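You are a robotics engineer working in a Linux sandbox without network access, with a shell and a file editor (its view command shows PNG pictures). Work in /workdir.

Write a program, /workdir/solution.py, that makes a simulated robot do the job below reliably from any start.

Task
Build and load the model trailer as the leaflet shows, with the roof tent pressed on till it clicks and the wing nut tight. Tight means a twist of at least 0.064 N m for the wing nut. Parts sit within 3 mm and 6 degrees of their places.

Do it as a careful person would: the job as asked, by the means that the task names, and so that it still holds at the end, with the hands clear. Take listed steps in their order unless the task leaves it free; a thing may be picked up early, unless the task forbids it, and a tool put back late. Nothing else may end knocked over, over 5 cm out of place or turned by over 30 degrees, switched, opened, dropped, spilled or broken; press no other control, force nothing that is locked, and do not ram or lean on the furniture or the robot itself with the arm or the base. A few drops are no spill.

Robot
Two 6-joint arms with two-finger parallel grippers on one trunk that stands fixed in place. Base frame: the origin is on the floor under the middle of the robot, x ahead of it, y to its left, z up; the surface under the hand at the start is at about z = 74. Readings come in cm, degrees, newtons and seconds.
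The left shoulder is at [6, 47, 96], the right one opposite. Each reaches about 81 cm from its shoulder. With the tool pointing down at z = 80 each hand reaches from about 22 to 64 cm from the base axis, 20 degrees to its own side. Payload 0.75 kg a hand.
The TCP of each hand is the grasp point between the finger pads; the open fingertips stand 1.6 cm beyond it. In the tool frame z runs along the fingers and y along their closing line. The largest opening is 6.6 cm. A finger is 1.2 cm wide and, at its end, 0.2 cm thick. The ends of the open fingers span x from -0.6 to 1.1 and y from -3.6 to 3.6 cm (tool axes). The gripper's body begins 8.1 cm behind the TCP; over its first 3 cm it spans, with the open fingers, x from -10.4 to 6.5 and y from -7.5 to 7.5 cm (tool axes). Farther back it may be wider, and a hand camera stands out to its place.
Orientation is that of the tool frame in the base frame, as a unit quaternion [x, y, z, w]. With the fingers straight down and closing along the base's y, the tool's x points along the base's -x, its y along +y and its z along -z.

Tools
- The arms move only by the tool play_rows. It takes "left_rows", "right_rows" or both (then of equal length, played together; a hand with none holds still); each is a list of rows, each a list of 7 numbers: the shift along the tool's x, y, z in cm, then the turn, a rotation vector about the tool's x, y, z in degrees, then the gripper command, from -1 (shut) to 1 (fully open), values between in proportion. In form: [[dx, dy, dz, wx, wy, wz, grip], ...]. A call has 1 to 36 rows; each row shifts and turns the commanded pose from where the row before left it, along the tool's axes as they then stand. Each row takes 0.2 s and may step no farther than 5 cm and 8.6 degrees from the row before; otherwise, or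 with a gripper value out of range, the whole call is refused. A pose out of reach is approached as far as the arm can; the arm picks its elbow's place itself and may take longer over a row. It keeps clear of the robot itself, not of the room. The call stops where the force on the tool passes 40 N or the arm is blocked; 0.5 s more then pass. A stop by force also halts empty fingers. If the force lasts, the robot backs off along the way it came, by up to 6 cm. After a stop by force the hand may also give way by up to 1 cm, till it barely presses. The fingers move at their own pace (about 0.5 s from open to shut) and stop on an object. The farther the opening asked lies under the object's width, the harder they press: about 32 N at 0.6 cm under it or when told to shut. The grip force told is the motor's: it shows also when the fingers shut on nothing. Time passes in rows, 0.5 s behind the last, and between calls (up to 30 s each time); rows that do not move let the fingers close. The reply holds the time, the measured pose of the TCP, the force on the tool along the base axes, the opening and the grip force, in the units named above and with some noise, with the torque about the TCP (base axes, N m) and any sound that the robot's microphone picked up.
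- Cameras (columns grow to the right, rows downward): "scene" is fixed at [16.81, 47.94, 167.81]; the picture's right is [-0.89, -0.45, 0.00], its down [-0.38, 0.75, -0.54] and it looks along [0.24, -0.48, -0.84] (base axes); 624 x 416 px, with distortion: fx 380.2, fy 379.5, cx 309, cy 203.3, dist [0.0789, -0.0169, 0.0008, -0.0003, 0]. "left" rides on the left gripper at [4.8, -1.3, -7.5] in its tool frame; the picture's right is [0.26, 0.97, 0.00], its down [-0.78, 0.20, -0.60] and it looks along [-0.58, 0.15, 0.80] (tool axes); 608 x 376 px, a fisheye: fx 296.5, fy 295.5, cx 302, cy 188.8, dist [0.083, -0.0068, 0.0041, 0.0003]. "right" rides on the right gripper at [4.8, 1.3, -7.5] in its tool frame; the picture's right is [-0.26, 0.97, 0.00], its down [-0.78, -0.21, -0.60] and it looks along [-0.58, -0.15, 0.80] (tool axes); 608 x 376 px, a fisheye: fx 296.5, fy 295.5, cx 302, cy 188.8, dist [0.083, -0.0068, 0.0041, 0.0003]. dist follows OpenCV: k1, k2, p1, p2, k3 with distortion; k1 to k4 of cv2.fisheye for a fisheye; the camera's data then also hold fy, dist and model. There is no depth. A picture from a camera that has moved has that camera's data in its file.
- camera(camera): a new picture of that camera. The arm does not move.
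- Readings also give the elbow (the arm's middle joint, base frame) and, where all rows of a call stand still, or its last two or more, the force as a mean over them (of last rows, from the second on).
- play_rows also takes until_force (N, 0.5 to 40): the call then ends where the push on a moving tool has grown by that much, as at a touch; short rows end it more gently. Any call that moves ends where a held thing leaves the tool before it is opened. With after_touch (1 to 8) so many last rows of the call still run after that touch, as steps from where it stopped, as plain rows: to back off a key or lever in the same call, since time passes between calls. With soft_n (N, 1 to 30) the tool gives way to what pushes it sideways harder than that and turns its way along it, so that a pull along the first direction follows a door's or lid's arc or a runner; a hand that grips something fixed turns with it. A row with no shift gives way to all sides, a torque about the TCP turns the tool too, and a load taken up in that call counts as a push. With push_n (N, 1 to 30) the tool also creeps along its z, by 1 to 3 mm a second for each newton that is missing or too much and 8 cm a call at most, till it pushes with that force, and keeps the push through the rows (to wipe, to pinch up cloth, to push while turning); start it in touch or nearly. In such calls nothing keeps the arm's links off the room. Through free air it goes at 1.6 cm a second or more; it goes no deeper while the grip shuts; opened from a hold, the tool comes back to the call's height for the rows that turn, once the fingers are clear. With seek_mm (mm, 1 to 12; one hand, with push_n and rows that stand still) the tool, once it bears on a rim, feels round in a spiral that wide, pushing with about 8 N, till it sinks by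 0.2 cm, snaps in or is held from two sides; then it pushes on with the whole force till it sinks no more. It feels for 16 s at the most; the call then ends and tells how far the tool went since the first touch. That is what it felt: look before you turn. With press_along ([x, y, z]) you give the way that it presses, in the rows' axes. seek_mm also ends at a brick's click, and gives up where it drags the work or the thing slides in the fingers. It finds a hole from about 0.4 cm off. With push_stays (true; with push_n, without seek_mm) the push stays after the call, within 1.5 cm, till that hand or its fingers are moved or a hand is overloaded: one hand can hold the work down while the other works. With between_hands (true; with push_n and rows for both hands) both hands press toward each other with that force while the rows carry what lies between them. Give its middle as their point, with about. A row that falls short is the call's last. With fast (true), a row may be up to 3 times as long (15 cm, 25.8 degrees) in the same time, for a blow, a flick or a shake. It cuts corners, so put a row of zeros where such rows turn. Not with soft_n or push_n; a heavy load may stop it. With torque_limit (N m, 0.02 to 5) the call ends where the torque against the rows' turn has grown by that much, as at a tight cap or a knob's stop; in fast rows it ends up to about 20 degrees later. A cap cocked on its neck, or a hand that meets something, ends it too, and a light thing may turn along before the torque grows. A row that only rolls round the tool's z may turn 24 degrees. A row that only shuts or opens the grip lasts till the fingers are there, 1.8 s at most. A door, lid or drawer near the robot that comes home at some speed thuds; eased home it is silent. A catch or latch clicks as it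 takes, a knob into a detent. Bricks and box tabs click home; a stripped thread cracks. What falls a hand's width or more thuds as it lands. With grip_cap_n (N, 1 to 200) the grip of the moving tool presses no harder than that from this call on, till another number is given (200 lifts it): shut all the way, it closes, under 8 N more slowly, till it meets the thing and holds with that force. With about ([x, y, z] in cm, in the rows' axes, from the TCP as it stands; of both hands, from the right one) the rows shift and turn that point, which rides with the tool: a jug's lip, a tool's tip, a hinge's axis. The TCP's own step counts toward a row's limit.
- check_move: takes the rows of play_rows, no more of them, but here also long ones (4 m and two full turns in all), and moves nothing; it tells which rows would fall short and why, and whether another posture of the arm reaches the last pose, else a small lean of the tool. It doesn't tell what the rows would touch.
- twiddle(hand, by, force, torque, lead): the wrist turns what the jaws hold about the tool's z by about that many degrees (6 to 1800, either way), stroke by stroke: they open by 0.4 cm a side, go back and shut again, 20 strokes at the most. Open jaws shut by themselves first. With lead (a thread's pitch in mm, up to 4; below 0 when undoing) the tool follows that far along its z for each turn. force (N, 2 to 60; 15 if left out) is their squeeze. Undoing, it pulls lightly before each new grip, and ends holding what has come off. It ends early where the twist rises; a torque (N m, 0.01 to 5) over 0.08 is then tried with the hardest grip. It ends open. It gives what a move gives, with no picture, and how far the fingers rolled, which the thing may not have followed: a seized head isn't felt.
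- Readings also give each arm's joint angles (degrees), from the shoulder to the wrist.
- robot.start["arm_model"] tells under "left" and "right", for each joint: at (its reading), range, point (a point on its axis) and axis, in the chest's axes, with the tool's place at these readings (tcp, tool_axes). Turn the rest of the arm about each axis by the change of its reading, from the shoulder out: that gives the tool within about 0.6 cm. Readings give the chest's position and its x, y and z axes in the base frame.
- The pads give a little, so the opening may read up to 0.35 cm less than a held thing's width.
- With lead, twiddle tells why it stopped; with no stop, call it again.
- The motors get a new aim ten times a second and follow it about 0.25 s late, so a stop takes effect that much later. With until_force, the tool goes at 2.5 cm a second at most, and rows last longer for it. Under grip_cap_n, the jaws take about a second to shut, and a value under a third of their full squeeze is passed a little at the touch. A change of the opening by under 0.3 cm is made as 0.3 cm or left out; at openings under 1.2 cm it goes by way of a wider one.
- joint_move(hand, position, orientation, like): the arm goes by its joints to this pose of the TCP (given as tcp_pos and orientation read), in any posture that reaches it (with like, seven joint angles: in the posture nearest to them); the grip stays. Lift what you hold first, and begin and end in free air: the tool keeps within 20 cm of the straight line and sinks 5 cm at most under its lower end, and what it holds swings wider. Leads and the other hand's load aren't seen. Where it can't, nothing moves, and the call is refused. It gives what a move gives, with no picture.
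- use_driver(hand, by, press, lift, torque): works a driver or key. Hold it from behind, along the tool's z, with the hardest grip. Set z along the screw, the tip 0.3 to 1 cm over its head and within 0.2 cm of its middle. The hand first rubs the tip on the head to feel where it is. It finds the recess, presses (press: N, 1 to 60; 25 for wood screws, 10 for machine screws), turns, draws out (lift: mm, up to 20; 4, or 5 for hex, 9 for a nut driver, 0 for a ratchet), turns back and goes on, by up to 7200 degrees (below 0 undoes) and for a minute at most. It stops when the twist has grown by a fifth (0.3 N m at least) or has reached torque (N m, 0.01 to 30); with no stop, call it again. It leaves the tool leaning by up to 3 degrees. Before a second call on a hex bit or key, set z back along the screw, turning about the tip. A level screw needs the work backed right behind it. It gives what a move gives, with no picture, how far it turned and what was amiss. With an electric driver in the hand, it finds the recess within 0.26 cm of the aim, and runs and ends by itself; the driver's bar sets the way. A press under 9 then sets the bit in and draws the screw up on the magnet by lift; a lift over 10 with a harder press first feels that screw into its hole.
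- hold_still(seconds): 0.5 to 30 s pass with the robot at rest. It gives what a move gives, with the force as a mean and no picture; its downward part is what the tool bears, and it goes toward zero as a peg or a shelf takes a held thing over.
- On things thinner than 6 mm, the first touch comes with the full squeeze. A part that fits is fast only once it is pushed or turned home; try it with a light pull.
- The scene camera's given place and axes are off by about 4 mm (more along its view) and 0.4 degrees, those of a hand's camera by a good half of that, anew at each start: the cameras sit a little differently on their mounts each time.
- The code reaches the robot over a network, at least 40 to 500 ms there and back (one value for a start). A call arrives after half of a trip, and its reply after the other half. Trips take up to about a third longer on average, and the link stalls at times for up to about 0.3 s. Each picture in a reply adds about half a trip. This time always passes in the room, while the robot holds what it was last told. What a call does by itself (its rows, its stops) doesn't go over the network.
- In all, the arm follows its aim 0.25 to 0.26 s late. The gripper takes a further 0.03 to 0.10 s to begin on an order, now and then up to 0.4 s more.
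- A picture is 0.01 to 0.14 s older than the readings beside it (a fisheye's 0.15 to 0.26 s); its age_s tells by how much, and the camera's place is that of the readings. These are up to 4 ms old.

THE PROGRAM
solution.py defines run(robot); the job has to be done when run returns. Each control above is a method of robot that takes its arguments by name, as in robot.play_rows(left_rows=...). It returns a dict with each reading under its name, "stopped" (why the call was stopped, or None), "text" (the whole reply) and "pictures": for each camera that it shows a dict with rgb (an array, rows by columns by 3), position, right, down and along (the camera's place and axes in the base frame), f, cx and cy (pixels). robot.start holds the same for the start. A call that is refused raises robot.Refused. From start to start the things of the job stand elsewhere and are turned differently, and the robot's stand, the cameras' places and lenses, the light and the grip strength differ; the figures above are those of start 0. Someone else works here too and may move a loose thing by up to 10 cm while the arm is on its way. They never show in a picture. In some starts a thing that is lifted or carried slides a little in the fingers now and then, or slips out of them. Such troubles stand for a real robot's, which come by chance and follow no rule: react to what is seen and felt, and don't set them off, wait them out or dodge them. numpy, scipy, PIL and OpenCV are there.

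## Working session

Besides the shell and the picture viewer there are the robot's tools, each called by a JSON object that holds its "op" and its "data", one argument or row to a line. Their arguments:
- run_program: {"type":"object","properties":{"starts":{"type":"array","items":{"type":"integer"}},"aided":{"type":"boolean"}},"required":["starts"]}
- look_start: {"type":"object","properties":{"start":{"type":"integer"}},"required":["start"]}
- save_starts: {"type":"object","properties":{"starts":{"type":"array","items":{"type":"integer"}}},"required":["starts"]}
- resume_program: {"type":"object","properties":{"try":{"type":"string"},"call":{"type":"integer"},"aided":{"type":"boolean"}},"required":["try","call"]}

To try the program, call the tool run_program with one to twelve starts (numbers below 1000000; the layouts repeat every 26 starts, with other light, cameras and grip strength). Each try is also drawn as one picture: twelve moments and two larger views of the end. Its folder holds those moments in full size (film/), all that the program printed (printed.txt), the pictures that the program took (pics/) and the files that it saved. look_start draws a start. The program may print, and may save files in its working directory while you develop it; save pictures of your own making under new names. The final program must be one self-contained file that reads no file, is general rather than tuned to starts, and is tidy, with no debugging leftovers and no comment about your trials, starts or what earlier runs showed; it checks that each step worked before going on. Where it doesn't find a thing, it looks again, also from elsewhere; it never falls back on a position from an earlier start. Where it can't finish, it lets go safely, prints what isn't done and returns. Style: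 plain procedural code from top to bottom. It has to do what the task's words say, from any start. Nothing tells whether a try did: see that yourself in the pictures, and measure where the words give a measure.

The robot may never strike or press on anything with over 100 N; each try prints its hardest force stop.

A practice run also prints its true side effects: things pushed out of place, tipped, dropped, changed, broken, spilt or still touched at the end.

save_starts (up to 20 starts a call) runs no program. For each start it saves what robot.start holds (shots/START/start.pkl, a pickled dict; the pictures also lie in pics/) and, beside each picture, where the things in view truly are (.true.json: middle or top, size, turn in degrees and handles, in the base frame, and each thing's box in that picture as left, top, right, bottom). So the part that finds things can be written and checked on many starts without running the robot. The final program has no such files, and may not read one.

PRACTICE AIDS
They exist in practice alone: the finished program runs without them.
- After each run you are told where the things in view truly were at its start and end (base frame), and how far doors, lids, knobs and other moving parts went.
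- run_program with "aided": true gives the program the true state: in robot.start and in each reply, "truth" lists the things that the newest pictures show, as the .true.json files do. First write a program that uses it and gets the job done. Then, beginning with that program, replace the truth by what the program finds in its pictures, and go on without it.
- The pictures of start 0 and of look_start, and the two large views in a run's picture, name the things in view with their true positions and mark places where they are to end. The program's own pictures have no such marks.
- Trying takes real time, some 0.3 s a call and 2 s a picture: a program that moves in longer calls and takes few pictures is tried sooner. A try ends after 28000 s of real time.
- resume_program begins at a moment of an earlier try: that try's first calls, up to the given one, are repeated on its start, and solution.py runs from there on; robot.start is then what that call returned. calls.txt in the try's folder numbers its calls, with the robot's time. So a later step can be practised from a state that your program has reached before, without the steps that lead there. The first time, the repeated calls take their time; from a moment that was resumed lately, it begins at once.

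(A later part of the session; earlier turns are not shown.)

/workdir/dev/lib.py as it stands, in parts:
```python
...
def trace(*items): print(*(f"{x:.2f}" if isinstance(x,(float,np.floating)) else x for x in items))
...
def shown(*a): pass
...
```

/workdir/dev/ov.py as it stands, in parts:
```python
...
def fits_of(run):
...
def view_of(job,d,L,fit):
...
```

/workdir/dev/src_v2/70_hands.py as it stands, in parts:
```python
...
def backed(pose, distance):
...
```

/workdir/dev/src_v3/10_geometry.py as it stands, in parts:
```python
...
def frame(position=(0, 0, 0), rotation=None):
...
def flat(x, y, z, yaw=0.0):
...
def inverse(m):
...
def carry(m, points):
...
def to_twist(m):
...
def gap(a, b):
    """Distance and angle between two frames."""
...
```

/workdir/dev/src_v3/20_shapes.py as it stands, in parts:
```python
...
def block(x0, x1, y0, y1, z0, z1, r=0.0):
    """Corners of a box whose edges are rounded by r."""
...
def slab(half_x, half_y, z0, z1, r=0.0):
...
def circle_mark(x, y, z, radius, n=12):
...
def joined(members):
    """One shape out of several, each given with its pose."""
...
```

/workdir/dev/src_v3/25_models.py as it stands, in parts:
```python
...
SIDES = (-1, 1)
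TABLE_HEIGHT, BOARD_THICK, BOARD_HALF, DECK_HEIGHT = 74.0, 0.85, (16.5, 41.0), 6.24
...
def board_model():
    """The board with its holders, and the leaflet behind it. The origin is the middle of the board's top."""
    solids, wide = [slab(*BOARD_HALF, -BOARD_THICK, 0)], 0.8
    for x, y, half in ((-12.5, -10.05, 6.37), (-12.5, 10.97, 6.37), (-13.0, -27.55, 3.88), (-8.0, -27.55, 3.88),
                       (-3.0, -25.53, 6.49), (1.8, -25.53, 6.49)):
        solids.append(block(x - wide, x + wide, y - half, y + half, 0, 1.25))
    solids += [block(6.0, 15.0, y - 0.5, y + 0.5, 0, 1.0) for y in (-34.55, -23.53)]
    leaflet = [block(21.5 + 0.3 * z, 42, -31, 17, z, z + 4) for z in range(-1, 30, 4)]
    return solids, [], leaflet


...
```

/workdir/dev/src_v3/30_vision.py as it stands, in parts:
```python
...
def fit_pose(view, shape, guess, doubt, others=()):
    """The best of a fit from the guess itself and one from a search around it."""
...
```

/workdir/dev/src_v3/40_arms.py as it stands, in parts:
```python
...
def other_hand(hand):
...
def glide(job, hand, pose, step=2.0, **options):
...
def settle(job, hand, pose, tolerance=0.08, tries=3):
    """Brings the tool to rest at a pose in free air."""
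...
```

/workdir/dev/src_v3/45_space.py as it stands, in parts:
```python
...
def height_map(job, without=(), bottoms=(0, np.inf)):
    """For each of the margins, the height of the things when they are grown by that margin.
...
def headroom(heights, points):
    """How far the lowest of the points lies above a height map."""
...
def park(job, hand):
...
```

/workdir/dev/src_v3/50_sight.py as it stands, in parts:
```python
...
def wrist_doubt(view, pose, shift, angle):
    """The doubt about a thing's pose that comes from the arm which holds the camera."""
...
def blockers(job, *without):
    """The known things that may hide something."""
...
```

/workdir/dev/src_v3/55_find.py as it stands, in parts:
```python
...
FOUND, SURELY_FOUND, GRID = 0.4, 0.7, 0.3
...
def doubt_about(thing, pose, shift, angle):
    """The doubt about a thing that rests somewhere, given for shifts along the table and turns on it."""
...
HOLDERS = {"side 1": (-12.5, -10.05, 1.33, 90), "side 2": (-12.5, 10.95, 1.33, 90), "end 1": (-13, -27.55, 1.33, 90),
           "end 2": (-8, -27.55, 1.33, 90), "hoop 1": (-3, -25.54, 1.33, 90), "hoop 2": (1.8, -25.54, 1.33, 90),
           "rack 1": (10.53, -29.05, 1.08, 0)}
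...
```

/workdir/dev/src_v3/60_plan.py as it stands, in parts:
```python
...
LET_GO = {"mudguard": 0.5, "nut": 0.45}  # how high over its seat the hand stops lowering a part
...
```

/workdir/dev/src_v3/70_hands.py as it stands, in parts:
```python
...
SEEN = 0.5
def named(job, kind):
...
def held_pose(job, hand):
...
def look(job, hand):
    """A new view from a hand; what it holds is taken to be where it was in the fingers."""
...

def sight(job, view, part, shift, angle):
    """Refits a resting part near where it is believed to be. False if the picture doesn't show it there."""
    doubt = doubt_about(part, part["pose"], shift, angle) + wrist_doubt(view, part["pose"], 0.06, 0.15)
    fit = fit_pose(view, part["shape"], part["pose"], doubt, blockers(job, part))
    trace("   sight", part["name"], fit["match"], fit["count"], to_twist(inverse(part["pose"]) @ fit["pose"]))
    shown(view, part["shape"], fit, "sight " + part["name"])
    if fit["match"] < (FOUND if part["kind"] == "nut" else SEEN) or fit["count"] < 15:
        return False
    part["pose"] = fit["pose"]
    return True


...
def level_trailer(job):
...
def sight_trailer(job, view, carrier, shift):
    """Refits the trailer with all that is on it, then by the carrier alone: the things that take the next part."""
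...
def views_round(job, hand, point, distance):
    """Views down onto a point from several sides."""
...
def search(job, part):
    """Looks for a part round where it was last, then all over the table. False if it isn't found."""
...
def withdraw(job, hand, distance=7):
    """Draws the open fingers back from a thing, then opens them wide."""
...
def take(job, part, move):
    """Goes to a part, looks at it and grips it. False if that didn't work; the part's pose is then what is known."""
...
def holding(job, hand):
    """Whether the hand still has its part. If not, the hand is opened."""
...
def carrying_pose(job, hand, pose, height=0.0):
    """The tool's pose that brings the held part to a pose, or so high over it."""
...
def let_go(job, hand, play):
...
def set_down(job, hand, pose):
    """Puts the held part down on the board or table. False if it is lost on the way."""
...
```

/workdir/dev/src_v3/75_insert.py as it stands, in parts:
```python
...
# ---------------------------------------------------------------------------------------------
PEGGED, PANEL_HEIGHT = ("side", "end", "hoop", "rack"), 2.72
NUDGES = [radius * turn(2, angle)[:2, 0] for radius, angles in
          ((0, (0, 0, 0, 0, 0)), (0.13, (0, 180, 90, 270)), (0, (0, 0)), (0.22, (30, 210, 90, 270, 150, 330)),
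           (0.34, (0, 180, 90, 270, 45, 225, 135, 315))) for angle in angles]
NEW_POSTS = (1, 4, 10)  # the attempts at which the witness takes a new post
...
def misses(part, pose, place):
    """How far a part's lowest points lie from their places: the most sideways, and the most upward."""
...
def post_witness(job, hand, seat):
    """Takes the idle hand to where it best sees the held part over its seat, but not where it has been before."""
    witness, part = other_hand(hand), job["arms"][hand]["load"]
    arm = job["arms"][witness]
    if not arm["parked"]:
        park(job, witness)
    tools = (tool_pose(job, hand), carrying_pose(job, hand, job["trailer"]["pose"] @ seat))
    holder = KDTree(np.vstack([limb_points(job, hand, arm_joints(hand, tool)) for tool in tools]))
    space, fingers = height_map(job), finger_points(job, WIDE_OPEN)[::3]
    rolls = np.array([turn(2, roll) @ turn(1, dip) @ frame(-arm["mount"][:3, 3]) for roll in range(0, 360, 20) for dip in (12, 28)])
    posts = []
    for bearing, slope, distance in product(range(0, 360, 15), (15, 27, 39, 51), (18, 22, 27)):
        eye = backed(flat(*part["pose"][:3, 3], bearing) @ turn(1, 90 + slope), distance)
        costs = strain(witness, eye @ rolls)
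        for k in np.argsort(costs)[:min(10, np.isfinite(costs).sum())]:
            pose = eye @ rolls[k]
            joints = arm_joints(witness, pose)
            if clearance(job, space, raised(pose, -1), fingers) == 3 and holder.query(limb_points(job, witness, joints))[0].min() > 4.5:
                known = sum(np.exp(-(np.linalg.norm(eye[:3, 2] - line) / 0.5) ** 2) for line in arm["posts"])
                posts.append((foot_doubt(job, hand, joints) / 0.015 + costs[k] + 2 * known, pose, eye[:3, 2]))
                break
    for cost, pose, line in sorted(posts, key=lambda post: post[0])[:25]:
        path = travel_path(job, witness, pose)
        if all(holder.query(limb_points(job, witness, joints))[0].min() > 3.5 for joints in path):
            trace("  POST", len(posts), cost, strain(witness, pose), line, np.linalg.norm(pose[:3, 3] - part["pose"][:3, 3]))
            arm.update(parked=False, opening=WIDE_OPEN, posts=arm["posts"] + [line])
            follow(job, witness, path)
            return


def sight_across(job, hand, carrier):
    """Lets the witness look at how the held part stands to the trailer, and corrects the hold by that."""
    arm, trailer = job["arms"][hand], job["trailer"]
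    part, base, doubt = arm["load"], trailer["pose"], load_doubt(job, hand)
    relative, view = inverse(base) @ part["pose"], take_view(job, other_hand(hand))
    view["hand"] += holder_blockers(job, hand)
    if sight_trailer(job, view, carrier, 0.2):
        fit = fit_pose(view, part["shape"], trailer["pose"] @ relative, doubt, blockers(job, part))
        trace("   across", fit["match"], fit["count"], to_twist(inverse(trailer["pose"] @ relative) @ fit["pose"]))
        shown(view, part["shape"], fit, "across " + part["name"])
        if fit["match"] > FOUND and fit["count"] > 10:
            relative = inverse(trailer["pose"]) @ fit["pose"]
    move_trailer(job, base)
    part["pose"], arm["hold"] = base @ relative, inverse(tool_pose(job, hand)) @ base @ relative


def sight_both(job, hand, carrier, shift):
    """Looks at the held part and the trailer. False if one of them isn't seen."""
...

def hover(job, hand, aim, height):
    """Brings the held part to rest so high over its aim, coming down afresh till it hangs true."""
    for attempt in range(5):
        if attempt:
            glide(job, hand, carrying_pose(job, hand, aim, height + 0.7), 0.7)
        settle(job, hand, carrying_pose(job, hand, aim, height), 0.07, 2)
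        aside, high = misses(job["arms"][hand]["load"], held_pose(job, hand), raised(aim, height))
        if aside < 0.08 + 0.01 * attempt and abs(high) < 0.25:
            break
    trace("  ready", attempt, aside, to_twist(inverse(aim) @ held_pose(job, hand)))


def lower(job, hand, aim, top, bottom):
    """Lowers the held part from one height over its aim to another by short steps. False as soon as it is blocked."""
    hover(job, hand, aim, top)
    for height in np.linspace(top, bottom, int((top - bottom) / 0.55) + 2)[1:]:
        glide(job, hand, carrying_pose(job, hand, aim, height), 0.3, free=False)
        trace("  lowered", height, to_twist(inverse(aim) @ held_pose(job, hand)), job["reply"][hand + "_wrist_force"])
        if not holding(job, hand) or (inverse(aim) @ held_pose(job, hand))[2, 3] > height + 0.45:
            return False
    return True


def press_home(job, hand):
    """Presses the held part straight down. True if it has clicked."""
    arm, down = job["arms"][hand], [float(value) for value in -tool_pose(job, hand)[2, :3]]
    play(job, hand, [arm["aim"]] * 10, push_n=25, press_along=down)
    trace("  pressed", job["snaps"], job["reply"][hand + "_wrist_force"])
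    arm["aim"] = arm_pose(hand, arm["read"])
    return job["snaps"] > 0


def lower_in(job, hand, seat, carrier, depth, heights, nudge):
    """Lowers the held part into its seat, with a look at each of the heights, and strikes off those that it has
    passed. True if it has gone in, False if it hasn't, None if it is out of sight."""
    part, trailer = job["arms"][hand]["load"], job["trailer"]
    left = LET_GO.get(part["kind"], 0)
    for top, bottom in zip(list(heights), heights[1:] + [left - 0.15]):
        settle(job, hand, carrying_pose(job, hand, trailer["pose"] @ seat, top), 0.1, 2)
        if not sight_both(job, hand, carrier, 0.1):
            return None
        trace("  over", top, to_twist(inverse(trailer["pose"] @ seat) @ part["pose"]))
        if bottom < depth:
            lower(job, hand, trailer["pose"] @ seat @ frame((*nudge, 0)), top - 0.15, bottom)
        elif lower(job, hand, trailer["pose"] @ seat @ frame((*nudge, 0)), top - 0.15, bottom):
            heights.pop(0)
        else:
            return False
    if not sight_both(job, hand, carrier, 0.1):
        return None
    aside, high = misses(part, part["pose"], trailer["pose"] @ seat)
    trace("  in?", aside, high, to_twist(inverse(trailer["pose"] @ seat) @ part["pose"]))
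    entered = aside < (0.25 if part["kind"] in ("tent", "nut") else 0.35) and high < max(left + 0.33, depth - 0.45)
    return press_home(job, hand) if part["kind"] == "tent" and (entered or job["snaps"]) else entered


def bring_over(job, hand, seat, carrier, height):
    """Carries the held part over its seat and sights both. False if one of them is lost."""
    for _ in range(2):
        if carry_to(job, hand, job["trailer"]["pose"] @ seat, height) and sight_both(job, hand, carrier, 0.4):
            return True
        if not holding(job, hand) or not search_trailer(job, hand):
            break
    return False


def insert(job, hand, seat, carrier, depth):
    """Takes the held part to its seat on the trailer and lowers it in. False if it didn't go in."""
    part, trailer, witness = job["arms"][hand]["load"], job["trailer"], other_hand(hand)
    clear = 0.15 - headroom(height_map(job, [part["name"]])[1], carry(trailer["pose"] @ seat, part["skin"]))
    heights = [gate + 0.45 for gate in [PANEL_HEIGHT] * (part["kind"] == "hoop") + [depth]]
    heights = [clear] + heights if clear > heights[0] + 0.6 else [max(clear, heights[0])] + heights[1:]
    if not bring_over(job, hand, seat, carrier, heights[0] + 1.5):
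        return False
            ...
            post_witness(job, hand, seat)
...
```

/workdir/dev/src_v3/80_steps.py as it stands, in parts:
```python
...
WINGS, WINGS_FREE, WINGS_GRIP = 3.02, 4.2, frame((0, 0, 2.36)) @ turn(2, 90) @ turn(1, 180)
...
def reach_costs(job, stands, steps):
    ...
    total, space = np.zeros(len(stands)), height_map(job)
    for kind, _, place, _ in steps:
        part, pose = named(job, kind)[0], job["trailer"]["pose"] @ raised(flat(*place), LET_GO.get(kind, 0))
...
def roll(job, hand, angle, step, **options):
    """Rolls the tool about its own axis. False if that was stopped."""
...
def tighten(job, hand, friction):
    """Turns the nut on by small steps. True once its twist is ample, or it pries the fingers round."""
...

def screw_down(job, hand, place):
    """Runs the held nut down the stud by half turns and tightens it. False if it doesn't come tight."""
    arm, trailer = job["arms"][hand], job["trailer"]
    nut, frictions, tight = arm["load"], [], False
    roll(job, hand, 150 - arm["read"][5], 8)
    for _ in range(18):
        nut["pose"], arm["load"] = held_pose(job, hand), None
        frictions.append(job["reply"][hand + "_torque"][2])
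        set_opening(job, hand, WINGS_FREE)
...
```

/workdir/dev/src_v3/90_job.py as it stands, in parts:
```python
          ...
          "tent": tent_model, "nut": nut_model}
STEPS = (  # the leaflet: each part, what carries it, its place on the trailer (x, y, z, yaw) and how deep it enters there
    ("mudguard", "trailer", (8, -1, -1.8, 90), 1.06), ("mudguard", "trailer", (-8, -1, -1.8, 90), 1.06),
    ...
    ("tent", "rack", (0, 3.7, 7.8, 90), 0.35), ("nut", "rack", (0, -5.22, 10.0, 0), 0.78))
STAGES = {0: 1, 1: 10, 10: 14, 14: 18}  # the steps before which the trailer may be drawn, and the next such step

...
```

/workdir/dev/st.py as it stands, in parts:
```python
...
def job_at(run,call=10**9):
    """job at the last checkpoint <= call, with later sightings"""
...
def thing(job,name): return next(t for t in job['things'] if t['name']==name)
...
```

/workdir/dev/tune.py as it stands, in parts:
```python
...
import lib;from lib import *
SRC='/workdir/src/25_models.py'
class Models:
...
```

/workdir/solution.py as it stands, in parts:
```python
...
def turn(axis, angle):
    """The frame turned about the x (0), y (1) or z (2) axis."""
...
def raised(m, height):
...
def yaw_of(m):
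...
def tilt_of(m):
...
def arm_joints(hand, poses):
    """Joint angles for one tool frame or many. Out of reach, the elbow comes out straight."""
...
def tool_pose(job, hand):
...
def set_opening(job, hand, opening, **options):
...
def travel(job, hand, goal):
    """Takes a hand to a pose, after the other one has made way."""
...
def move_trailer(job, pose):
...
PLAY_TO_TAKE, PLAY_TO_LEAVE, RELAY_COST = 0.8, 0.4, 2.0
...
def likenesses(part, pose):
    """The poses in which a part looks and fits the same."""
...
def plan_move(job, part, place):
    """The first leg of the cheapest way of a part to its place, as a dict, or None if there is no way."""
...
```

```bash
cd /workdir; python3 - <<'E'
import re
def sub(f,a,b):
    s=open(f).read();assert s.count(a)==1,(f,a,s.count(a));open(f,'w').write(s.replace(a,b))
sub('src/25_models.py','''    solids, wide = [slab(*BOARD_HALF, -BOARD_THICK, 0)], 0.8
''','''    solids, marks, wide, high = [slab(*BOARD_HALF, -BOARD_THICK, 0)], [], 0.8, 1.25
''')
sub('src/25_models.py','''        solids.append(block(x - wide, x + wide, y - half, y + half, 0, 1.25))
''','''        solids.append(block(x - wide, x + wide, y - half, y + half, 0, high))
        marks += [circle_mark(x, y + s * (half - 0.88), high, 0.32) for s in SIDES]
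''')
sub('src/25_models.py','return solids, [], leaflet','return solids, marks, leaflet')
sub('src/70_hands.py','''def sight(job, view, part, shift, angle):
    """Refits a resting part near where it is believed to be. False if the picture doesn't show it there."""
    doubt = doubt_about(part, part["pose"], shift, angle) + wrist_doubt(view, part["pose"], 0.06, 0.15)
    fit = fit_pose(view, part["shape"], part["pose"], doubt, blockers(job, part))
    trace("   sight", part["name"], fit["match"], fit["count"], to_twist(inverse(part["pose"]) @ fit["pose"]))
    shown(view, part["shape"], fit, "sight " + part["name"])
    if fit["match"] < (FOUND if part["kind"] == "nut" else SEEN) or fit["count"] < 15:
        return False
''','''def in_holder(job, part):
    if part["name"] not in HOLDERS or part["pose"] is None:
        return False
    return np.dot(gap(job["board"]["pose"] @ flat(*HOLDERS[part["name"]]), part["pose"]), (1, 0.1)) < 1.2


def sight_stock(job, view, part):
    """Refits a part in its holder by the board and all that the holders hold. False if they aren't seen."""
    board, stock = job["board"], [thing for thing in job["things"] if in_holder(job, thing)]
    whole = joined([(board["shape"], np.eye(4)), *((thing["shape"], flat(*HOLDERS[thing["name"]])) for thing in stock)])
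    fit = fit_pose(view, whole, board["pose"], wrist_doubt(view, board["pose"], 0.15, 0.35), blockers(job, board, *stock))
    trace("   stock", fit["match"], fit["count"], to_twist(inverse(part["pose"]) @ fit["pose"] @ flat(*HOLDERS[part["name"]])))
    if fit["match"] < SEEN or fit["count"] < 60:
        return False
    part["pose"] = fit["pose"] @ flat(*HOLDERS[part["name"]])
    return True


def sight(job, view, part, shift, angle):
    """Refits a resting part near where it is believed to be. False if the picture doesn't show it there."""
    stocked = in_holder(job, part) and sight_stock(job, view, part)
    doubt = doubt_about(part, part["pose"], shift, angle) + wrist_doubt(view, part["pose"], 0.06, 0.15)
    fit = fit_pose(view, part["shape"], part["pose"], doubt_about(part, part["pose"], 0.03, 0.3) if stocked else doubt, blockers(job, part))
    trace("   sight", part["name"], fit["match"], fit["count"], to_twist(inverse(part["pose"]) @ fit["pose"]))
    shown(view, part["shape"], fit, "sight " + part["name"])
    if fit["match"] < (FOUND if stocked or part["kind"] == "nut" else SEEN) or fit["count"] < 15:
        return False
''')
E
cd dev; cat > s1.py <<'E'
from ov import *
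import lib
out=[]
for s in range(104,116):
    run=f'023_start{s}';d,L,F=fits_of(run)
    for k,f in enumerate(F):
        if not f['label'].startswith('sight'): continue
        name=f['label'][6:]
        if name not in HOLDERS or name[:4] not in sys.argv[1]: continue
        job=job_at(run,f['call']);part=thing(job,name)
        nominal=job['board']['pose']@flat(*HOLDERS[name])
        if gap(nominal,f['pose'])[0]>2: continue
        part['pose']=nominal;v=view_of(job,d,L,f);log=[]
        lib.trace=lambda *a:log.append(a)
        ok=lib.sight(job,v,part,.35,4)
        print(s,f['call'],name,ok,*[f"{a[-3]:.2f} {a[-2]:4.0f}" for a in log],'new',to_twist(inverse(nominal)@part['pose']),'old %.2f'%f['match'],to_twist(inverse(nominal)@f['pose'])[:4])
E
python3 s1.py hoop
```

```text
104 538 hoop 2 True 0.75  871 0.66  100 new [-0.06  0.02  0.01  0.16 -0.02 -0.2 ] old 0.77 [-0.21 -0.46  0.08 -3.83]
104 541 hoop 2 True 0.74  798 0.66  124 new [-0.06  0.04  0.01  0.34  0.2  -0.17] old 0.52 [-0.2  -0.31  0.07 -2.48]
104 586 hoop 1 True 0.74  850 0.56   84 new [-0.05  0.01 -0.    0.2  -0.02 -0.47] old 0.62 [ 0.06 -0.06 -0.09 -0.24]
104 589 hoop 1 True 0.75  833 0.58  103 new [-0.02 -0.01 -0.02 -0.06  0.05  0.03] old 0.60 [ 0.06 -0.08 -0.08 -0.66]
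105 570 hoop 2 True 0.75  766 0.85   63 new [-0.12 -0.02  0.1  -0.13  0.08 -0.38] old 0.88 [ 0.12  0.01 -0.    0.13]
105 573 hoop 2 True 0.76  705 0.74   86 new [-0.12 -0.    0.09 -0.11 -0.05 -0.26] old 0.81 [ 0.11 -0.06  0.   -0.52]
105 620 hoop 1 True 0.78  602 0.81   88 new [ 0.16 -0.01  0.08 -0.14 -0.27 -0.35] old 0.80 [ 0.18 -0.01  0.23 -0.02]
105 623 hoop 1 True 0.75  601 0.66  116 new [ 0.08  0.03  0.1   0.03 -0.28 -0.19] old 0.67 [0.13 0.05 0.19 0.25]
106 491 hoop 2 True 0.80  829 0.84   90 new [-0.13  0.    0.06  0.02 -0.01 -0.32] old 0.90 [ 0.07 -0.35  0.05 -2.88]
106 494 hoop 2 True 0.79  743 0.66   85 new [-0.11  0.02  0.04  0.14  0.01 -0.15] old 0.76 [ 0.03 -0.59 -0.01 -4.54]
106 579 hoop 1 True 0.79  873 0.66   69 new [-0.07  0.05 -0.02  0.14  0.17  0.07] old 0.70 [ 0.06  0.13 -0.18  0.91]
106 582 hoop 1 True 0.76  764 0.54   81 new [-0.05 -0.    0.02  0.1   0.17 -0.54] old 0.50 [ 0.1   0.07 -0.13  0.53]
107 615 hoop 2 True 0.72  830 0.63   68 new [-0.05  0.02  0.06  0.13  0.06 -0.16] old 0.77 [-0.15 -0.36  0.09 -2.83]
107 618 hoop 2 True 0.72  714 0.59  104 new [-0.05  0.01  0.06  0.02  0.23  0.15] old 0.66 [-0.11 -0.41  0.1  -3.21]
107 674 hoop 1 True 0.75  855 0.58   70 new [ 0.    0.05  0.    0.1   0.09 -0.15] old 0.58 [ 0.16  0.19 -0.16  1.38]
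107 677 hoop 1 True 0.70  697 0.65   77 new [-0.02  0.04  0.02 -0.06  0.21  0.3 ] old 0.67 [ 0.12  0.05 -0.12  0.14]
108 745 hoop 2 True 0.80  904 0.64   72 new [ 0.05  0.01  0.06 -0.26 -0.12  0.16] old 0.70 [-0.03  0.08 -0.22  0.16]
108 748 hoop 2 True 0.79  689 0.76   95 new [ 0.07 -0.05  0.05 -0.26 -0.16 -0.33] old 0.80 [-0.08 -0.03 -0.21 -0.39]
108 796 hoop 1 True 0.82  635 0.78  110 new [ 0.06  0.   -0.01 -0.21 -0.3  -0.2 ] old 0.85 [ 0.07  0.32 -0.01  2.35]
108 799 hoop 1 True 0.81  643 0.81  144 new [ 0.02 -0.01  0.03 -0.23 -0.14 -0.17] old 0.76 [0.   0.08 0.02 0.52]
109 772 hoop 1 True 0.75  597 0.54   49 new [ 0.23 -0.01  0.13 -0.27 -0.2  -0.29] old 0.74 [ 0.63  0.46 -0.13  3.06]
109 775 hoop 1 True 0.81  617 0.66   60 new [ 0.13 -0.07  0.15 -0.16 -0.46 -0.56] old 0.61 [ 0.54  0.36 -0.14  3.73]
109 908 hoop 2 True 0.75  721 0.50   53 new [-0.01 -0.01 -0.01  0.04 -0.09 -0.16] old 0.69 [ 0.47  0.05 -0.46  0.7 ]
109 911 hoop 2 True 0.72  697 0.57   89 new [-0.05  0.    0.04 -0.18  0.02  0.36] old 0.61 [ 0.54 -0.02 -0.42 -0.04]
110 837 hoop 1 True 0.75  568 0.55   42 new [ 0.05  0.01 -0.    0.16 -0.37 -0.4 ] old 0.65 [ 0.05  0.22 -0.25  1.6 ]
110 840 hoop 1 True 0.75  577 0.56   47 new [ 0.03 -0.    0.01  0.19 -0.38 -0.5 ] old 0.72 [-0.    0.22 -0.23  2.21]
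110 945 hoop 2 True 0.70  689 0.52   73 new [-0.17  0.02 -0.09  0.3   0.18 -0.02] old 0.77 [ 0.02 -0.43 -0.26 -3.58]
110 948 hoop 2 True 0.67  680 0.46   81 new [-0.09  0.09 -0.05  0.51 -0.02  0.04] old 0.46 [ 0.17 -0.65 -0.22 -4.78]
110 952 hoop 2 True 0.72  712 0.61   91 new [-0.18 -0.01 -0.07  0.26  0.09  0.07] old 0.75 [ 0.16 -0.88 -0.26 -6.69]
110 954 hoop 2 True 0.78  744 0.88   94 new [ 0.08 -0.02 -0.08 -0.11 -0.6   0.08] old 0.83 [ 0.03 -0.41 -0.16 -3.1 ]
110 957 hoop 2 True 0.76  612 0.76   92 new [ 0.04  0.05 -0.07 -0.03 -0.48  0.06] old 0.74 [ 0.   -0.15 -0.09 -1.68]
111 637 hoop 2 True 0.81  970 0.83  101 new [ 0.02  0.01  0.02 -0.18 -0.21 -0.38] old 0.89 [-0.    0.38  0.    2.75]
111 640 hoop 2 True 0.77  730 0.76  134 new [ 0.08  0.06  0.01 -0.02 -0.24 -0.18] old 0.77 [0.01 0.21 0.06 1.23]
111 699 hoop 1 True 0.80  633 0.82  116 new [ 0.07  0.02 -0.03 -0.21 -0.44 -0.41] old 0.88 [ 0.06  0.4  -0.    2.88]
111 702 hoop 1 True 0.81  668 0.73  130 new [ 0.07  0.05  0.   -0.14 -0.21 -0.14] old 0.74 [0.07 0.22 0.03 1.23]
112 538 hoop 2 True 0.77  788 0.83   65 new [-0.09  0.01  0.02 -0.08  0.04 -0.22] old 0.86 [-0.03 -0.25  0.05 -2.2 ]
112 541 hoop 2 True 0.75  746 0.68   90 new [-0.11 -0.01  0.04  0.07 -0.03  0.04] old 0.71 [-0.04 -0.09  0.02 -0.55]
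112 637 hoop 1 True 0.75  847 0.47   60 new [-0.08  0.03 -0.    0.12  0.08 -0.11] old 0.50 [ 0.09  0.18 -0.16  1.71]
112 640 hoop 1 True 0.74  783 0.60   88 new [-0.06  0.02  0.04 -0.09  0.13  0.44] old 0.56 [ 0.11  0.02 -0.13 -0.01]
113 534 hoop 2 True 0.80  786 0.88   63 new [-0.13 -0.02  0.04 -0.04  0.05 -0.25] old 0.87 [ 0.04  0.27 -0.02  2.22]
113 537 hoop 2 True 0.82  698 0.82   65 new [-0.11 -0.01  0.06 -0.08  0.07 -0.17] old 0.84 [ 0.03  0.16 -0.02  1.39]
113 620 hoop 1 True 0.78  849 0.75   77 new [-0.07  0.03 -0.03  0.09  0.06 -0.05] old 0.77 [ 0.04  0.09 -0.15  0.76]
113 623 hoop 1 True 0.78  767 0.60   88 new [-0.05 -0.02  0.03 -0.08  0.11 -0.08] old 0.65 [ 0.08  0.08 -0.11  0.77]
114 544 hoop 2 True 0.76  890 0.77  118 new [-0.11  0.01  0.03  0.08 -0.1  -0.1 ] old 0.82 [ 0.07 -0.02 -0.12 -0.16]
114 547 hoop 2 True 0.80  828 0.70  130 new [-0.1   0.02  0.04  0.13 -0.14 -0.04] old 0.71 [ 0.01  0.01 -0.03  0.13]
114 580 hoop 1 True 0.76  857 0.57   83 new [-0.07 -0.03  0.01  0.14 -0.12 -0.64] old 0.61 [ 0.06 -0.1  -0.17 -0.73]
114 583 hoop 1 True 0.71  754 0.58  100 new [-0.05  0.02  0.01 -0.01 -0.02  0.29] old 0.58 [ 0.1  -0.23 -0.12 -1.9 ]
115 607 hoop 2 True 0.72  805 0.77  107 new [-0.1  -0.01  0.04 -0.02  0.23 -0.04] old 0.84 [-0.15 -0.4   0.04 -3.18]
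115 610 hoop 2 True 0.72  734 0.65  119 new [-0.06 -0.01  0.1  -0.03  0.3  -0.03] old 0.60 [-0.08 -0.46  0.1  -3.52]
115 756 hoop 1 True 0.79  640 0.82  121 new [ 0.1   0.    0.01 -0.2  -0.22 -0.27] old 0.86 [ 0.15  0.01  0.1  -0.01]
115 759 hoop 1 True 0.77  616 0.68  114 new [ 0.1   0.01  0.04 -0.11 -0.18 -0.2 ] old 0.70 [0.13 0.05 0.1  0.27]
```

```bash
cd /workdir; python3 - <<'E'
def sub(f,a,b):
    s=open(f).read();assert s.count(a)==1,(f,a,s.count(a));open(f,'w').write(s.replace(a,b))
f='src/75_insert.py'
sub(f,'PEGGED, PANEL_HEIGHT = ("side", "end", "hoop", "rack"), 2.72\n','''PEGGED = ("side", "end", "hoop", "rack")
GATES = {  # the heights over its seat at which a part can catch on the way in; pockets take a part at 0.5
    "mudguard": [1.06], "bottle": [0.65], "side": [1.1], "end": [1.1], "hoop": [2.72, 1.1], "rack": [1.0],
    "wheel": [3.03, 1.9], "tent": [0.35], "nut": [0.78]}
''')
sub(f,'for dip in (12, 28)','for dip in (20, 32)')
sub(f,'''        fit = fit_pose(view, part["shape"], trailer["pose"] @ relative, doubt, blockers(job, part))
        trace("   across", fit["match"],''','''        near, far = (fit_pose(view, part["shape"], trailer["pose"] @ relative, doubt * k, blockers(job, part)) for k in (1, 9))
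        fit = far if far["match"] > near["match"] + 0.08 else near
        trace("   across", fit is far, fit["match"],''')
s=open(f).read()
a=s.index('def lower(');b=s.index('def press_home')
s=s[:a]+'''def lower(job, hand, aim, top, bottom):
    """Lowers the held part from one height over its aim to another by short steps. False as soon as it is blocked."""
    hover(job, hand, aim, top)
    for height in np.linspace(top, bottom, int((top - bottom) / 0.55) + 2)[1:]:
        glide(job, hand, carrying_pose(job, hand, aim, height), 0.3, free=False)
        trace("  lowered", height, to_twist(inverse(aim) @ held_pose(job, hand)), job["reply"][hand + "_wrist_force"])
        if not holding(job, hand) or height_over(job, hand, aim) > height + 0.45 or job["reply"][hand + "_wrist_force"][2] > 15:
            return False
    return True


'''+s[b:]
s=s.replace('''def hover(job''','''def height_over(job, hand, place):
    return (inverse(place) @ held_pose(job, hand))[2, 3]


def hover(job''')
a=s.index('def lower_in(');b=s.index('def bring_over')
s=s[:a]+'''def lower_in(job, hand, seat, carrier, heights, nudge):
    """Lowers the held part into its seat, with a look at each of the heights and at the end.
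    True if it has gone in, False if it hasn't, None if it is out of sight."""
    part, trailer = job["arms"][hand]["load"], job["trailer"]
    left = LET_GO.get(part["kind"], 0)
    settle(job, hand, carrying_pose(job, hand, trailer["pose"] @ seat, heights[0]), 0.1, 2)
    for top, bottom in zip(heights, heights[1:] + [left - 0.15]):
        if not sight_both(job, hand, carrier, 0.1):
            return None
        trace("  over", top, to_twist(inverse(trailer["pose"] @ seat) @ part["pose"]))
        if top < heights[0] and height_over(job, hand, trailer["pose"] @ seat) > top + 0.45:
            return False
        if not lower(job, hand, trailer["pose"] @ seat @ frame((*nudge, 0)), top - 0.15, bottom) and top > heights[-1]:
            return False
    if not sight_both(job, hand, carrier, 0.1):
        return None
    aside, high = misses(part, part["pose"], trailer["pose"] @ seat)
    trace("  in?", aside, high, to_twist(inverse(trailer["pose"] @ seat) @ part["pose"]))
    gate = GATES.get(part["kind"], [0.5])[-1]
    entered = aside < (0.25 if part["kind"] in ("tent", "nut") else 0.35) and high < max(left + 0.33, gate - 0.45)
    return press_home(job, hand) if part["kind"] == "tent" and (entered or job["snaps"]) else entered


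'''+s[b:]
a=s.index('def insert(')
s=s[:a]+'''def insert(job, hand, seat, carrier):
    """Takes the held part to its seat on the trailer and lowers it in. False if it didn't go in."""
    part, trailer, witness = job["arms"][hand]["load"], job["trailer"], other_hand(hand)
    clear = 0.15 - headroom(height_map(job, [part["name"]])[1], carry(trailer["pose"] @ seat, part["skin"]))
    heights = [gate + 0.45 for gate in GATES.get(part["kind"], [0.5])]
    heights = [clear] + heights if clear > heights[0] + 0.6 else [max(clear, heights[0])] + heights[1:]
    if not bring_over(job, hand, seat, carrier, heights[0] + 1.5):
        return False
    job["arms"][witness]["posts"], job["snaps"], outcomes, first = [], 0, [], 0
    for attempt, nudge in enumerate(NUDGES if part["kind"] in PEGGED else NUDGES[:12]):
        if attempt + (part["kind"] in PEGGED) in NEW_POSTS:
            settle(job, hand, carrying_pose(job, hand, trailer["pose"] @ seat, heights[first]), 0.1, 2)
            post_witness(job, hand, seat)
        outcomes.append(lower_in(job, hand, seat, carrier, heights[first:], nudge))
        if outcomes[-1] or not holding(job, hand):
            break
        trace("  MISSED", part["name"], outcomes[-1])
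        first = max(0, sum(height > height_over(job, hand, trailer["pose"] @ seat) + 0.1 for height in heights) - 1)
        glide(job, hand, carrying_pose(job, hand, trailer["pose"] @ seat, heights[first] + 0.25), 0.5, free=False)
        if outcomes[-2:] == [None, None]:
            break
    if not job["arms"][witness]["parked"]:
        park(job, witness)
    return bool(outcomes[-1]) and holding(job, hand)
'''
open(f,'w').write(s)
f='src/90_job.py'
s=open(f).read()
a=s.index('STEPS = (');b=s.index('STAGES =')
s=s[:a]+'''STEPS = (  # the leaflet: each part, what carries it, and its place on the trailer (x, y, z, yaw)
    ("mudguard", "trailer", (8, -1, -1.8, 90)), ("mudguard", "trailer", (-8, -1, -1.8, 90)),
    ("tank", "trailer", (0, 5.6, 0, 0)), ("cooler", "trailer", (0, 0, 0, 0)), ("chest", "trailer", (0, -5.6, 0, 0)),
    ("can", "trailer", (2.7, 12.7, -0.6, 90)), ("can", "trailer", (-2.7, 12.7, -0.6, 90)),
    ("bottle", "trailer", (0, 15, -0.6, 0)),
    ("side", "trailer", (5.6, 0, 0, 90)), ("side", "trailer", (-5.6, 0, 0, 90)),
    ("end", "trailer", (0, 9.4, 0, 0)), ("end", "trailer", (0, -9.4, 0, 0)),
    ("hoop", "trailer", (0, 9.4, 0, 0)), ("hoop", "trailer", (0, -9.4, 0, 0)),
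    ("rack", "hoop", (0, 0, 7.33, 0)),
    ("wheel", "rack", (0, -5.22, 7.75, 0)), ("tent", "rack", (0, 3.7, 7.8, 90)),
    ("nut", "rack", (0, -5.22, 10.0, 0)))
'''+s[b:]
open(f,'w').write(s)
E
awk '/CHECKPOINT 17 /,/INSERT FAILED/' runs/023_start111/trace.txt | grep -vE "carrier|trailer" | cut -c1-150 | sed -n 8,50p;  awk '/CHECKPOINT 17 /,/CHECKPOINT 18/' runs/023_start108/trace.txt | grep -vE "carrier|trailer" | cut -c1-150 | tail -52
```

```text
[876]    down [-0.01 -0.   -0.19  0.26  0.04  0.24]
[880] MOVE nut 1 right True 0.30 3.02 lean 0.00 0.00 [-0.   -0.1   2.11] [ 47.19 -25.71  91.49] 1483.20
[883]    sight nut 1 0.78 52.92 [ 0.01  0.02 -0.08  0.44 -0.32  0.3 ]
[886]    sight nut 1 0.84 65.15 [ 0.01 -0.03  0.04  0.16  0.18  0.03]
[888]    in [-0.01  0.02  0.06  0.13 -0.05  0.2 ]
[889]    shut 2.87 3.02 33.10
[893]    load nut 1 0.69 49.25 [ 0.01 -0.02 -0.05 -0.48  1.12  0.19]
[896]    load nut 1 0.66 47.51 [ 0.    0.   -0.01  0.49 -0.32  0.19]
[896]   over 1.23 [-0.02  0.08  1.28 -0.53  0.51 -0.04]
[897]   ready 0 0.05 [ 0.02  0.03  1.05 -0.22  0.09 -0.09]
[898]   lowered 0.69 [ 0.03  0.04  0.79 -0.03  0.13 -0.05] [8.6, 5.0, 0.2]
[899]   lowered 0.30 [-0.09 -0.04  0.51 -0.02  0.13 -0.07] [0.9, 1.0, 6.5]
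[900]    load nut 1 0.67 48.23 [ 0.04  0.02 -0.05 -0.96  0.61 -0.3 ]
[900]   in? 0.02 0.54 [-0.01  0.02  0.54  0.51 -0.81  0.21]
[905]    sight nut 1 0.70 57.23 [ 0.12 -0.25 -0.03 -1.11  0.05  1.08]
[905]   stroke True [-0.01  0.03  0.36] -29.60 0.03 1534.10
[908]    regrip 2.87 [-0.15  0.04 -0.12  0.06 -0.55 -0.1 ]
[912]    sight nut 1 0.33 25.75 [-0.06  0.19  0.   -0.78  1.19 -1.07]
[912]   stroke False [0.29 0.44 0.54] -29.80 0.00 1551.80
[915] MOVE nut 1 right True 0.00 3.02 lean 0.98 0.00 [-0.   -0.1   2.11] [ 47.08 -25.68  91.49] 1556.90
[917]    sight nut 1 0.68 44.18 [ 0.03  0.56 -0.05 -0.01 -0.83 -0.5 ]
[920]    sight nut 1 0.66 50.81 [-0.01 -0.   -0.01  0.42  0.18 -0.33]
[922]    in [-0.01 -0.06  0.01 -0.02  0.15  0.04]
[923]    shut 2.87 3.02 32.70
[926]    load nut 1 0.78 55.82 [ 0.01 -0.   -0.07  1.05  0.57 -0.01]
[928]   large [(np.float64(0.19), 254), (np.float64(0.16), 224), (np.float64(0.17), 238)]
[930]   large [(np.float64(0.22), 178), (np.float64(0.19), 128), (np.float64(0.25), 202)]
[932]   large [(np.float64(0.16), 180), (np.float64(0.16), 135), (np.float64(0.18), 195)]
[932] INSERT FAILED
[1070]   ready 1 0.06 [-0.05  0.03  1.03  0.31  0.22  0.03]
[1071]   lowered 0.69 [ 0.01 -0.04  0.78 -0.05 -0.08 -0.38] [-6.0, -4.6, -0.1]
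[1072]   lowered 0.30 [-0.03  0.03  0.6   0.14  0.09  0.01] [3.5, 2.4, 3.4]
[1073]    load nut 1 0.72 54.56 [ 0.03 -0.01 -0.06 -0.34 -0.41 -0.2 ]
[1074]    across 0.76 28.04 [ 0.01 -0.07 -0.14  0.75  0.17 -0.02]
[1074]   in? 0.04 0.52 [-0.02 -0.03  0.52  0.54 -0.05  0.16]
[1080]    sight nut 1 0.80 66.21 [ 0.13 -0.23  0.09 -0.91 -0.67  0.12]
[1080]   stroke True [-0.02  0.08  0.3 ] -29.70 -0.01 1833.80
[1083]    regrip 2.89 [-0.02  0.08  0.06  0.1  -0.09 -0.15]
[1087]    sight nut 1 0.74 60.44 [-0.06  0.13 -0.03  0.45 -0.19  0.3 ]
[1087]   stroke True [-0.08  0.01  0.46] -30.30 0.03 1852.20
[1090]    regrip 2.89 [-0.01 -0.01  0.   -0.01  0.02 -0.44]
[1094]    sight nut 1 0.68 55.45 [-0.05 -0.01 -0.06  0.03  0.53  0.81]
[1094]   stroke True [-0.11 -0.03  0.54] -29.60 0.08 1874.70
[1097]    regrip 2.89 [-0.08 -0.   -0.1   0.11 -0.25 -0.29]
[1101]    sight nut 1 0.71 57.78 [ 0.09  0.24 -0.09  0.91 -1.25  0.63]
[1101]   stroke True [-0.08  0.01  0.34] -29.80 0.03 1892.50
[1104]    regrip 2.89 [ 0.    0.02  0.09 -0.2   0.04  0.16]
[1108]    sight nut 1 0.75 61.31 [-0.11  0.03 -0.03 -0.38  0.26 -0.65]
[1108]   stroke True [-0.09  0.03  0.28] -29.80 0.05 1911.00
[1111]    regrip 2.89 [ 0.02 -0.04  0.2  -0.11  0.12 -0.2 ]
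[1115]    sight nut 1 0.64 51.48 [ 0.2   0.08 -0.11 -0.36 -0.71  1.54]
[1115]   stroke True [-0.18 -0.06  0.54] -29.70 0.06 1929.70
[1118]    regrip 2.89 [ 0.08  0.04 -0.24  0.19 -0.21 -0.13]
[1122]    sight nut 1 0.75 60.77 [-0.13  0.1  -0.01 -0.07  0.22 -1.09]
[1122]   stroke True [-0.12 -0.1   0.52] -30.00 0.02 1949.00
[1125]    regrip 2.89 [-0.06  0.   -0.14  0.13 -0.18 -0.07]
[1129]    sight nut 1 0.77 62.71 [ 0.1   0.09 -0.15  0.71 -1.06  0.98]
[1129]   stroke True [-0.09 -0.02  0.28] -29.80 0.02 1966.10
[1132]    regrip 2.89 [-0.02  0.06  0.15 -0.07  0.16 -0.28]
[1136]    sight nut 1 0.71 59.11 [ 0.06 -0.1  -0.1  -1.01  0.31 -0.83]
[1136]   stroke True [-0.04 -0.    0.13] -29.80 0.00 1983.80
[1139]    regrip 2.89 [ 0.13  0.02 -0.    0.09  0.06  0.07]
[1143]    sight nut 1 0.77 63.12 [-0.01 -0.25 -0.06  0.26 -0.56 -0.08]
[1143]   stroke True [-0.07 -0.02  0.16] -29.90 0.04 2004.60
[1146]    regrip 2.89 [-0.08 -0.1  -0.06 -0.18 -0.21 -0.24]
[1150]    sight nut 1 0.74 54.72 [-0.12 -0.15 -0.06 -0.77 -0.67  0.39]
[1150]   stroke True [-0.05  0.01  0.02] -29.40 0.02 2022.10
[1152]    regrip 2.89 [-0.06 -0.   -0.    0.09 -0.08 -0.06]
[1153] NOTE play_rows ['stopped in row 10 (right hand): the torque grew by the amount asked; the commanded pose is now the measured one']
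[1154]   twist -0.01 2.89 22.40
[1155]   twist 0.07 2.89 23.40
[1156]   twist 0.07 2.89 25.10
[1157]   twist 0.11 2.89 26.10
[1158]   twist 0.13 2.89 27.70
[1159]   twist 0.10 2.89 29.10
[1160]   twist 0.09 2.89 30.50
[1161]   twist 0.13 2.89 32.10
[1162]   twist 0.17 2.89 33.40
[1167]    sight nut 1 0.58 32.88 [-0.08  0.01  0.01 -0.32 -0.16  1.28]
[1167]   seated? 0.08 0.01 [-0.08  0.01  0.01 -0.32 -0.16  1.28]
[1167] CHECKPOINT 18 time 2044.50 real 3546.75
```

```bash
cd /workdir; python3 - <<'E'
def sub(f,a,b):
    s=open(f).read();assert s.count(a)==1,(f,a,s.count(a));open(f,'w').write(s.replace(a,b))
f='src/70_hands.py'
sub(f,'''    """Refits a resting part near where it is believed to be. False if the picture doesn't show it there."""
    stocked = in_holder(job, part) and sight_stock(job, view, part)
    doubt = doubt_about(part, part["pose"], shift, angle) + wrist_doubt(view, part["pose"], 0.06, 0.15)
    fit = fit_pose(view, part["shape"], part["pose"], doubt_about(part, part["pose"], 0.03, 0.3) if stocked else doubt, blockers(job, part))
''','''    """Refits a resting part near where it is believed to be. Gives how well the picture shows it there, or 0."""
    stocked = in_holder(job, part) and sight_stock(job, view, part)
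    doubt = doubt_about(part, part["pose"], shift, angle) + wrist_doubt(view, part["pose"], 0.06, 0.15)
    doubt = doubt_about(part, part["pose"], 0.03, 0.3) if stocked else doubt
    fit = fit_pose(view, part["shape"], part["pose"], doubt, blockers(job, part))
''')
sub(f,'''or fit["count"] < 15:
        return False
    part["pose"] = fit["pose"]
    return True
''','''or fit["count"] < 15:
        return 0
    part["pose"] = fit["pose"]
    return fit["match"]
''')
f='src/80_steps.py'
sub(f,'for kind, _, place, _ in steps','for kind, _, place in steps')
s=open(f).read()
a=s.index('def screw_down(')
s=s[:a]+'''def on_stud(job, nut, place):
    local = inverse(job["trailer"]["pose"] @ place) @ nut["pose"]
    return np.hypot(*local[:2, 3]) < 0.45 and -0.4 < local[2, 3] < 1.1 and tilt_of(local) < 15


def centred(job, nut, place, share):
    """The nut's pose, set upright and moved this share of the way to the stud's axis."""
    local = inverse(job["trailer"]["pose"] @ place) @ nut["pose"]
    return job["trailer"]["pose"] @ place @ flat(*local[:2, 3] * (1 - share), np.clip(local[2, 3], 0.05, 0.6), yaw_of(local))


def wings_grasp(pose, tool):
    return min((pose @ turn(2, flip) @ WINGS_GRIP for flip in (0, 180)), key=lambda grasp: gap(grasp, tool)[1])


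def screw_down(job, hand, nut, place):
    """With the open fingers round the nut, runs it down by half turns and tightens it. False if it doesn't come tight."""
    arm, frictions, tight = job["arms"][hand], [job["reply"][hand + "_torque"][2]], False
    for _ in range(18):
        roll(job, hand, -180 * np.floor((arm["read"][5] + 150) / 180), 8)
        nut["pose"], view = centred(job, nut, place, 1), look(job, hand)
        sight_trailer(job, view, "rack", 0.1)
        seen = sight(job, view, nut, 0.15, 3)
        trace("  stroke", seen, (inverse(job["trailer"]["pose"] @ place) @ nut["pose"])[:3, 3], arm["read"][5], frictions[-1], job["reply"]["time"])
        if seen and not on_stud(job, nut, place):
            break
        nut["pose"] = centred(job, nut, place, 0.5 if seen else 1)
        settle(job, hand, wings_grasp(nut["pose"], view["tool"]), 0.1, 2)
        set_opening(job, hand, 0)
        trace("   regrip", arm["width"], to_twist(inverse(wings_grasp(nut["pose"], view["tool"])) @ tool_pose(job, hand)))
        gripped = abs(arm["width"] - WINGS) < 0.35
        arm.update(hold=inverse(tool_pose(job, hand)) @ nut["pose"], held=arm["width"])
        if gripped and not roll(job, hand, 150 - arm["read"][5], 6, torque_limit=0.06):
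            tight = tighten(job, hand, np.clip(np.median(frictions), 0, 0.1))
        nut["pose"] = held_pose(job, hand)
        frictions.append(job["reply"][hand + "_torque"][2])
        set_opening(job, hand, WINGS_FREE)
        if tight or not gripped:
            break
    nut["pose"] = centred(job, nut, place, 1)
    withdraw(job, hand)
    return tight


def sits(job, hand, part, seat, carrier):
    """Looks whether a part that the hand has just left sits at its seat."""
    trailer = job["trailer"]
    left_at = inverse(trailer["pose"]) @ part["pose"]
    for view in chain([look(job, hand)], views_round(job, hand, carry(trailer["pose"], seat[:3, 3]), 17)):
        if not sight_trailer(job, view, carrier, 0.2):
            continue
        fits = []
        for guess in (left_at, seat):
            part["pose"] = trailer["pose"] @ guess
            fits.append((sight(job, view, part, 0.15, 2), part["pose"]))
        match, part["pose"] = max(fits, key=lambda fit: fit[0])
        miss = max(misses(part, part["pose"], trailer["pose"] @ seat))
        trace("  seated?", match, miss, to_twist(inverse(trailer["pose"] @ seat) @ part["pose"]))
        if match and not 0.28 < miss < 0.45:
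            return miss <= 0.28
    return False


def fasten(job, hand, place):
    """Starts the held nut on the stud and screws it down. Gives its seat, or None if it isn't tight there."""
    arm, trailer = job["arms"][hand], job["trailer"]
    roll(job, hand, 150 - arm["read"][5], 8)
    nut, nut["pose"], arm["load"] = arm["load"], held_pose(job, hand), None
    set_opening(job, hand, WINGS_FREE)
    for attempt in range(4):
        if attempt:
            grasp = min((centred(job, nut, place, 1) @ turn(2, flip) @ WINGS_GRIP for flip in (0, 180)),
                        key=lambda grasp: abs(arm_joints(hand, grasp)[5]))
            travel(job, hand, backed(grasp, 4))
            set_opening(job, hand, WINGS_FREE)
            glide(job, hand, backed(grasp, 0.5), 0.7)
        tight = screw_down(job, hand, nut, place)
        seat = place @ turn(2, yaw_of(inverse(trailer["pose"] @ place) @ nut["pose"]))
        if sits(job, hand, nut, seat, "rack") and tight:
            return seat
        if not on_stud(job, nut, place):
            break
    return None


def put_on(job, move, part, place, carrier):
    """Puts the held part into its seat and leaves it there. Gives that seat, or None if it doesn't sit there."""
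    hand, trailer = move["hand"], job["trailer"]
    seat = raised(inverse(level_trailer(job)) @ move["goal"], -LET_GO.get(part["kind"], 0))
    if part["kind"] == "nut":
        seat = min(likenesses(part, place), key=lambda seat: abs(arm_joints(hand, trailer["pose"] @ seat @ move["grasp"])[5] + 135))
    entered = insert(job, hand, seat, carrier)
    if not entered and part["kind"] in PEGGED and holding(job, hand):
        entered = insert(job, hand, seat, carrier)
    if not holding(job, hand):
        withdraw(job, hand)
        if gap(part["pose"], trailer["pose"] @ seat)[0] > 4 or part["kind"] in ("tent", "nut"):
            search(job, part)
            return None
    elif not entered:
        trace("INSERT FAILED")
        part["failed"].append((hand, move["grasp"]))
        if not set_down(job, hand, job["arms"][hand]["source"]):
            search(job, part)
        return None
    elif part["kind"] == "nut":
        return fasten(job, hand, place)
    else:
        let_go(job, hand, PLAY_TO_LEAVE)
    return seat if sits(job, hand, part, seat, carrier) else None


def fit_part(job, kind, carrier, place):
    """Brings a part of this kind to its place. False if that can't be done."""
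    trailer, place = job["trailer"], flat(*place)
    loose = [part for part in named(job, kind) if part["seat"] is None]
    part = min(loose, key=lambda part: np.inf if part["pose"] is None else gap(part["pose"], trailer["pose"] @ place)[0])
    for _ in range(10):
        if (part["pose"] is None and not search(job, part)) or (kind == "nut" and on_stud(job, part, place)):
            return False
        move_trailer(job, level_trailer(job))
        move = plan_move(job, part, trailer["pose"] @ place)
        if move is None:
            trace("NO PLAN", part["name"])
            return False
        trace("MOVE", part["name"], move["hand"], move["last"], move["cost"], move["width"], "lean", 180 - tilt_of(part["pose"] @ move["grasp"]), 180 - tilt_of(move["goal"] @ move["grasp"]), move["grasp"][:3, 3], move["goal"][:3, 3], job["reply"]["time"])
        if not take(job, part, move):
            continue
        if move["last"]:
            part["seat"] = put_on(job, move, part, place, carrier)
        elif not set_down(job, move["hand"], move["goal"]):
            search(job, part)
        if part["seat"] is not None:
            return True
    return False
'''
s=s.replace('''    nut, nut["pose"], arm["load"] = arm["load"], held_pose(job, hand), None
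''','''    nut["pose"], arm["load"] = held_pose(job, hand), None
''').replace('''    arm, trailer = job["arms"][hand], job["trailer"]
    roll(job, hand, 150''','''    arm, trailer, nut = job["arms"][hand], job["trailer"], job["arms"][hand]["load"]
    roll(job, hand, 150''')
open(f,'w').write(s)
E
python3 build.py; python3 -m pyflakes solution.py 2>/dev/null | head
```

```text
2388 lines
```

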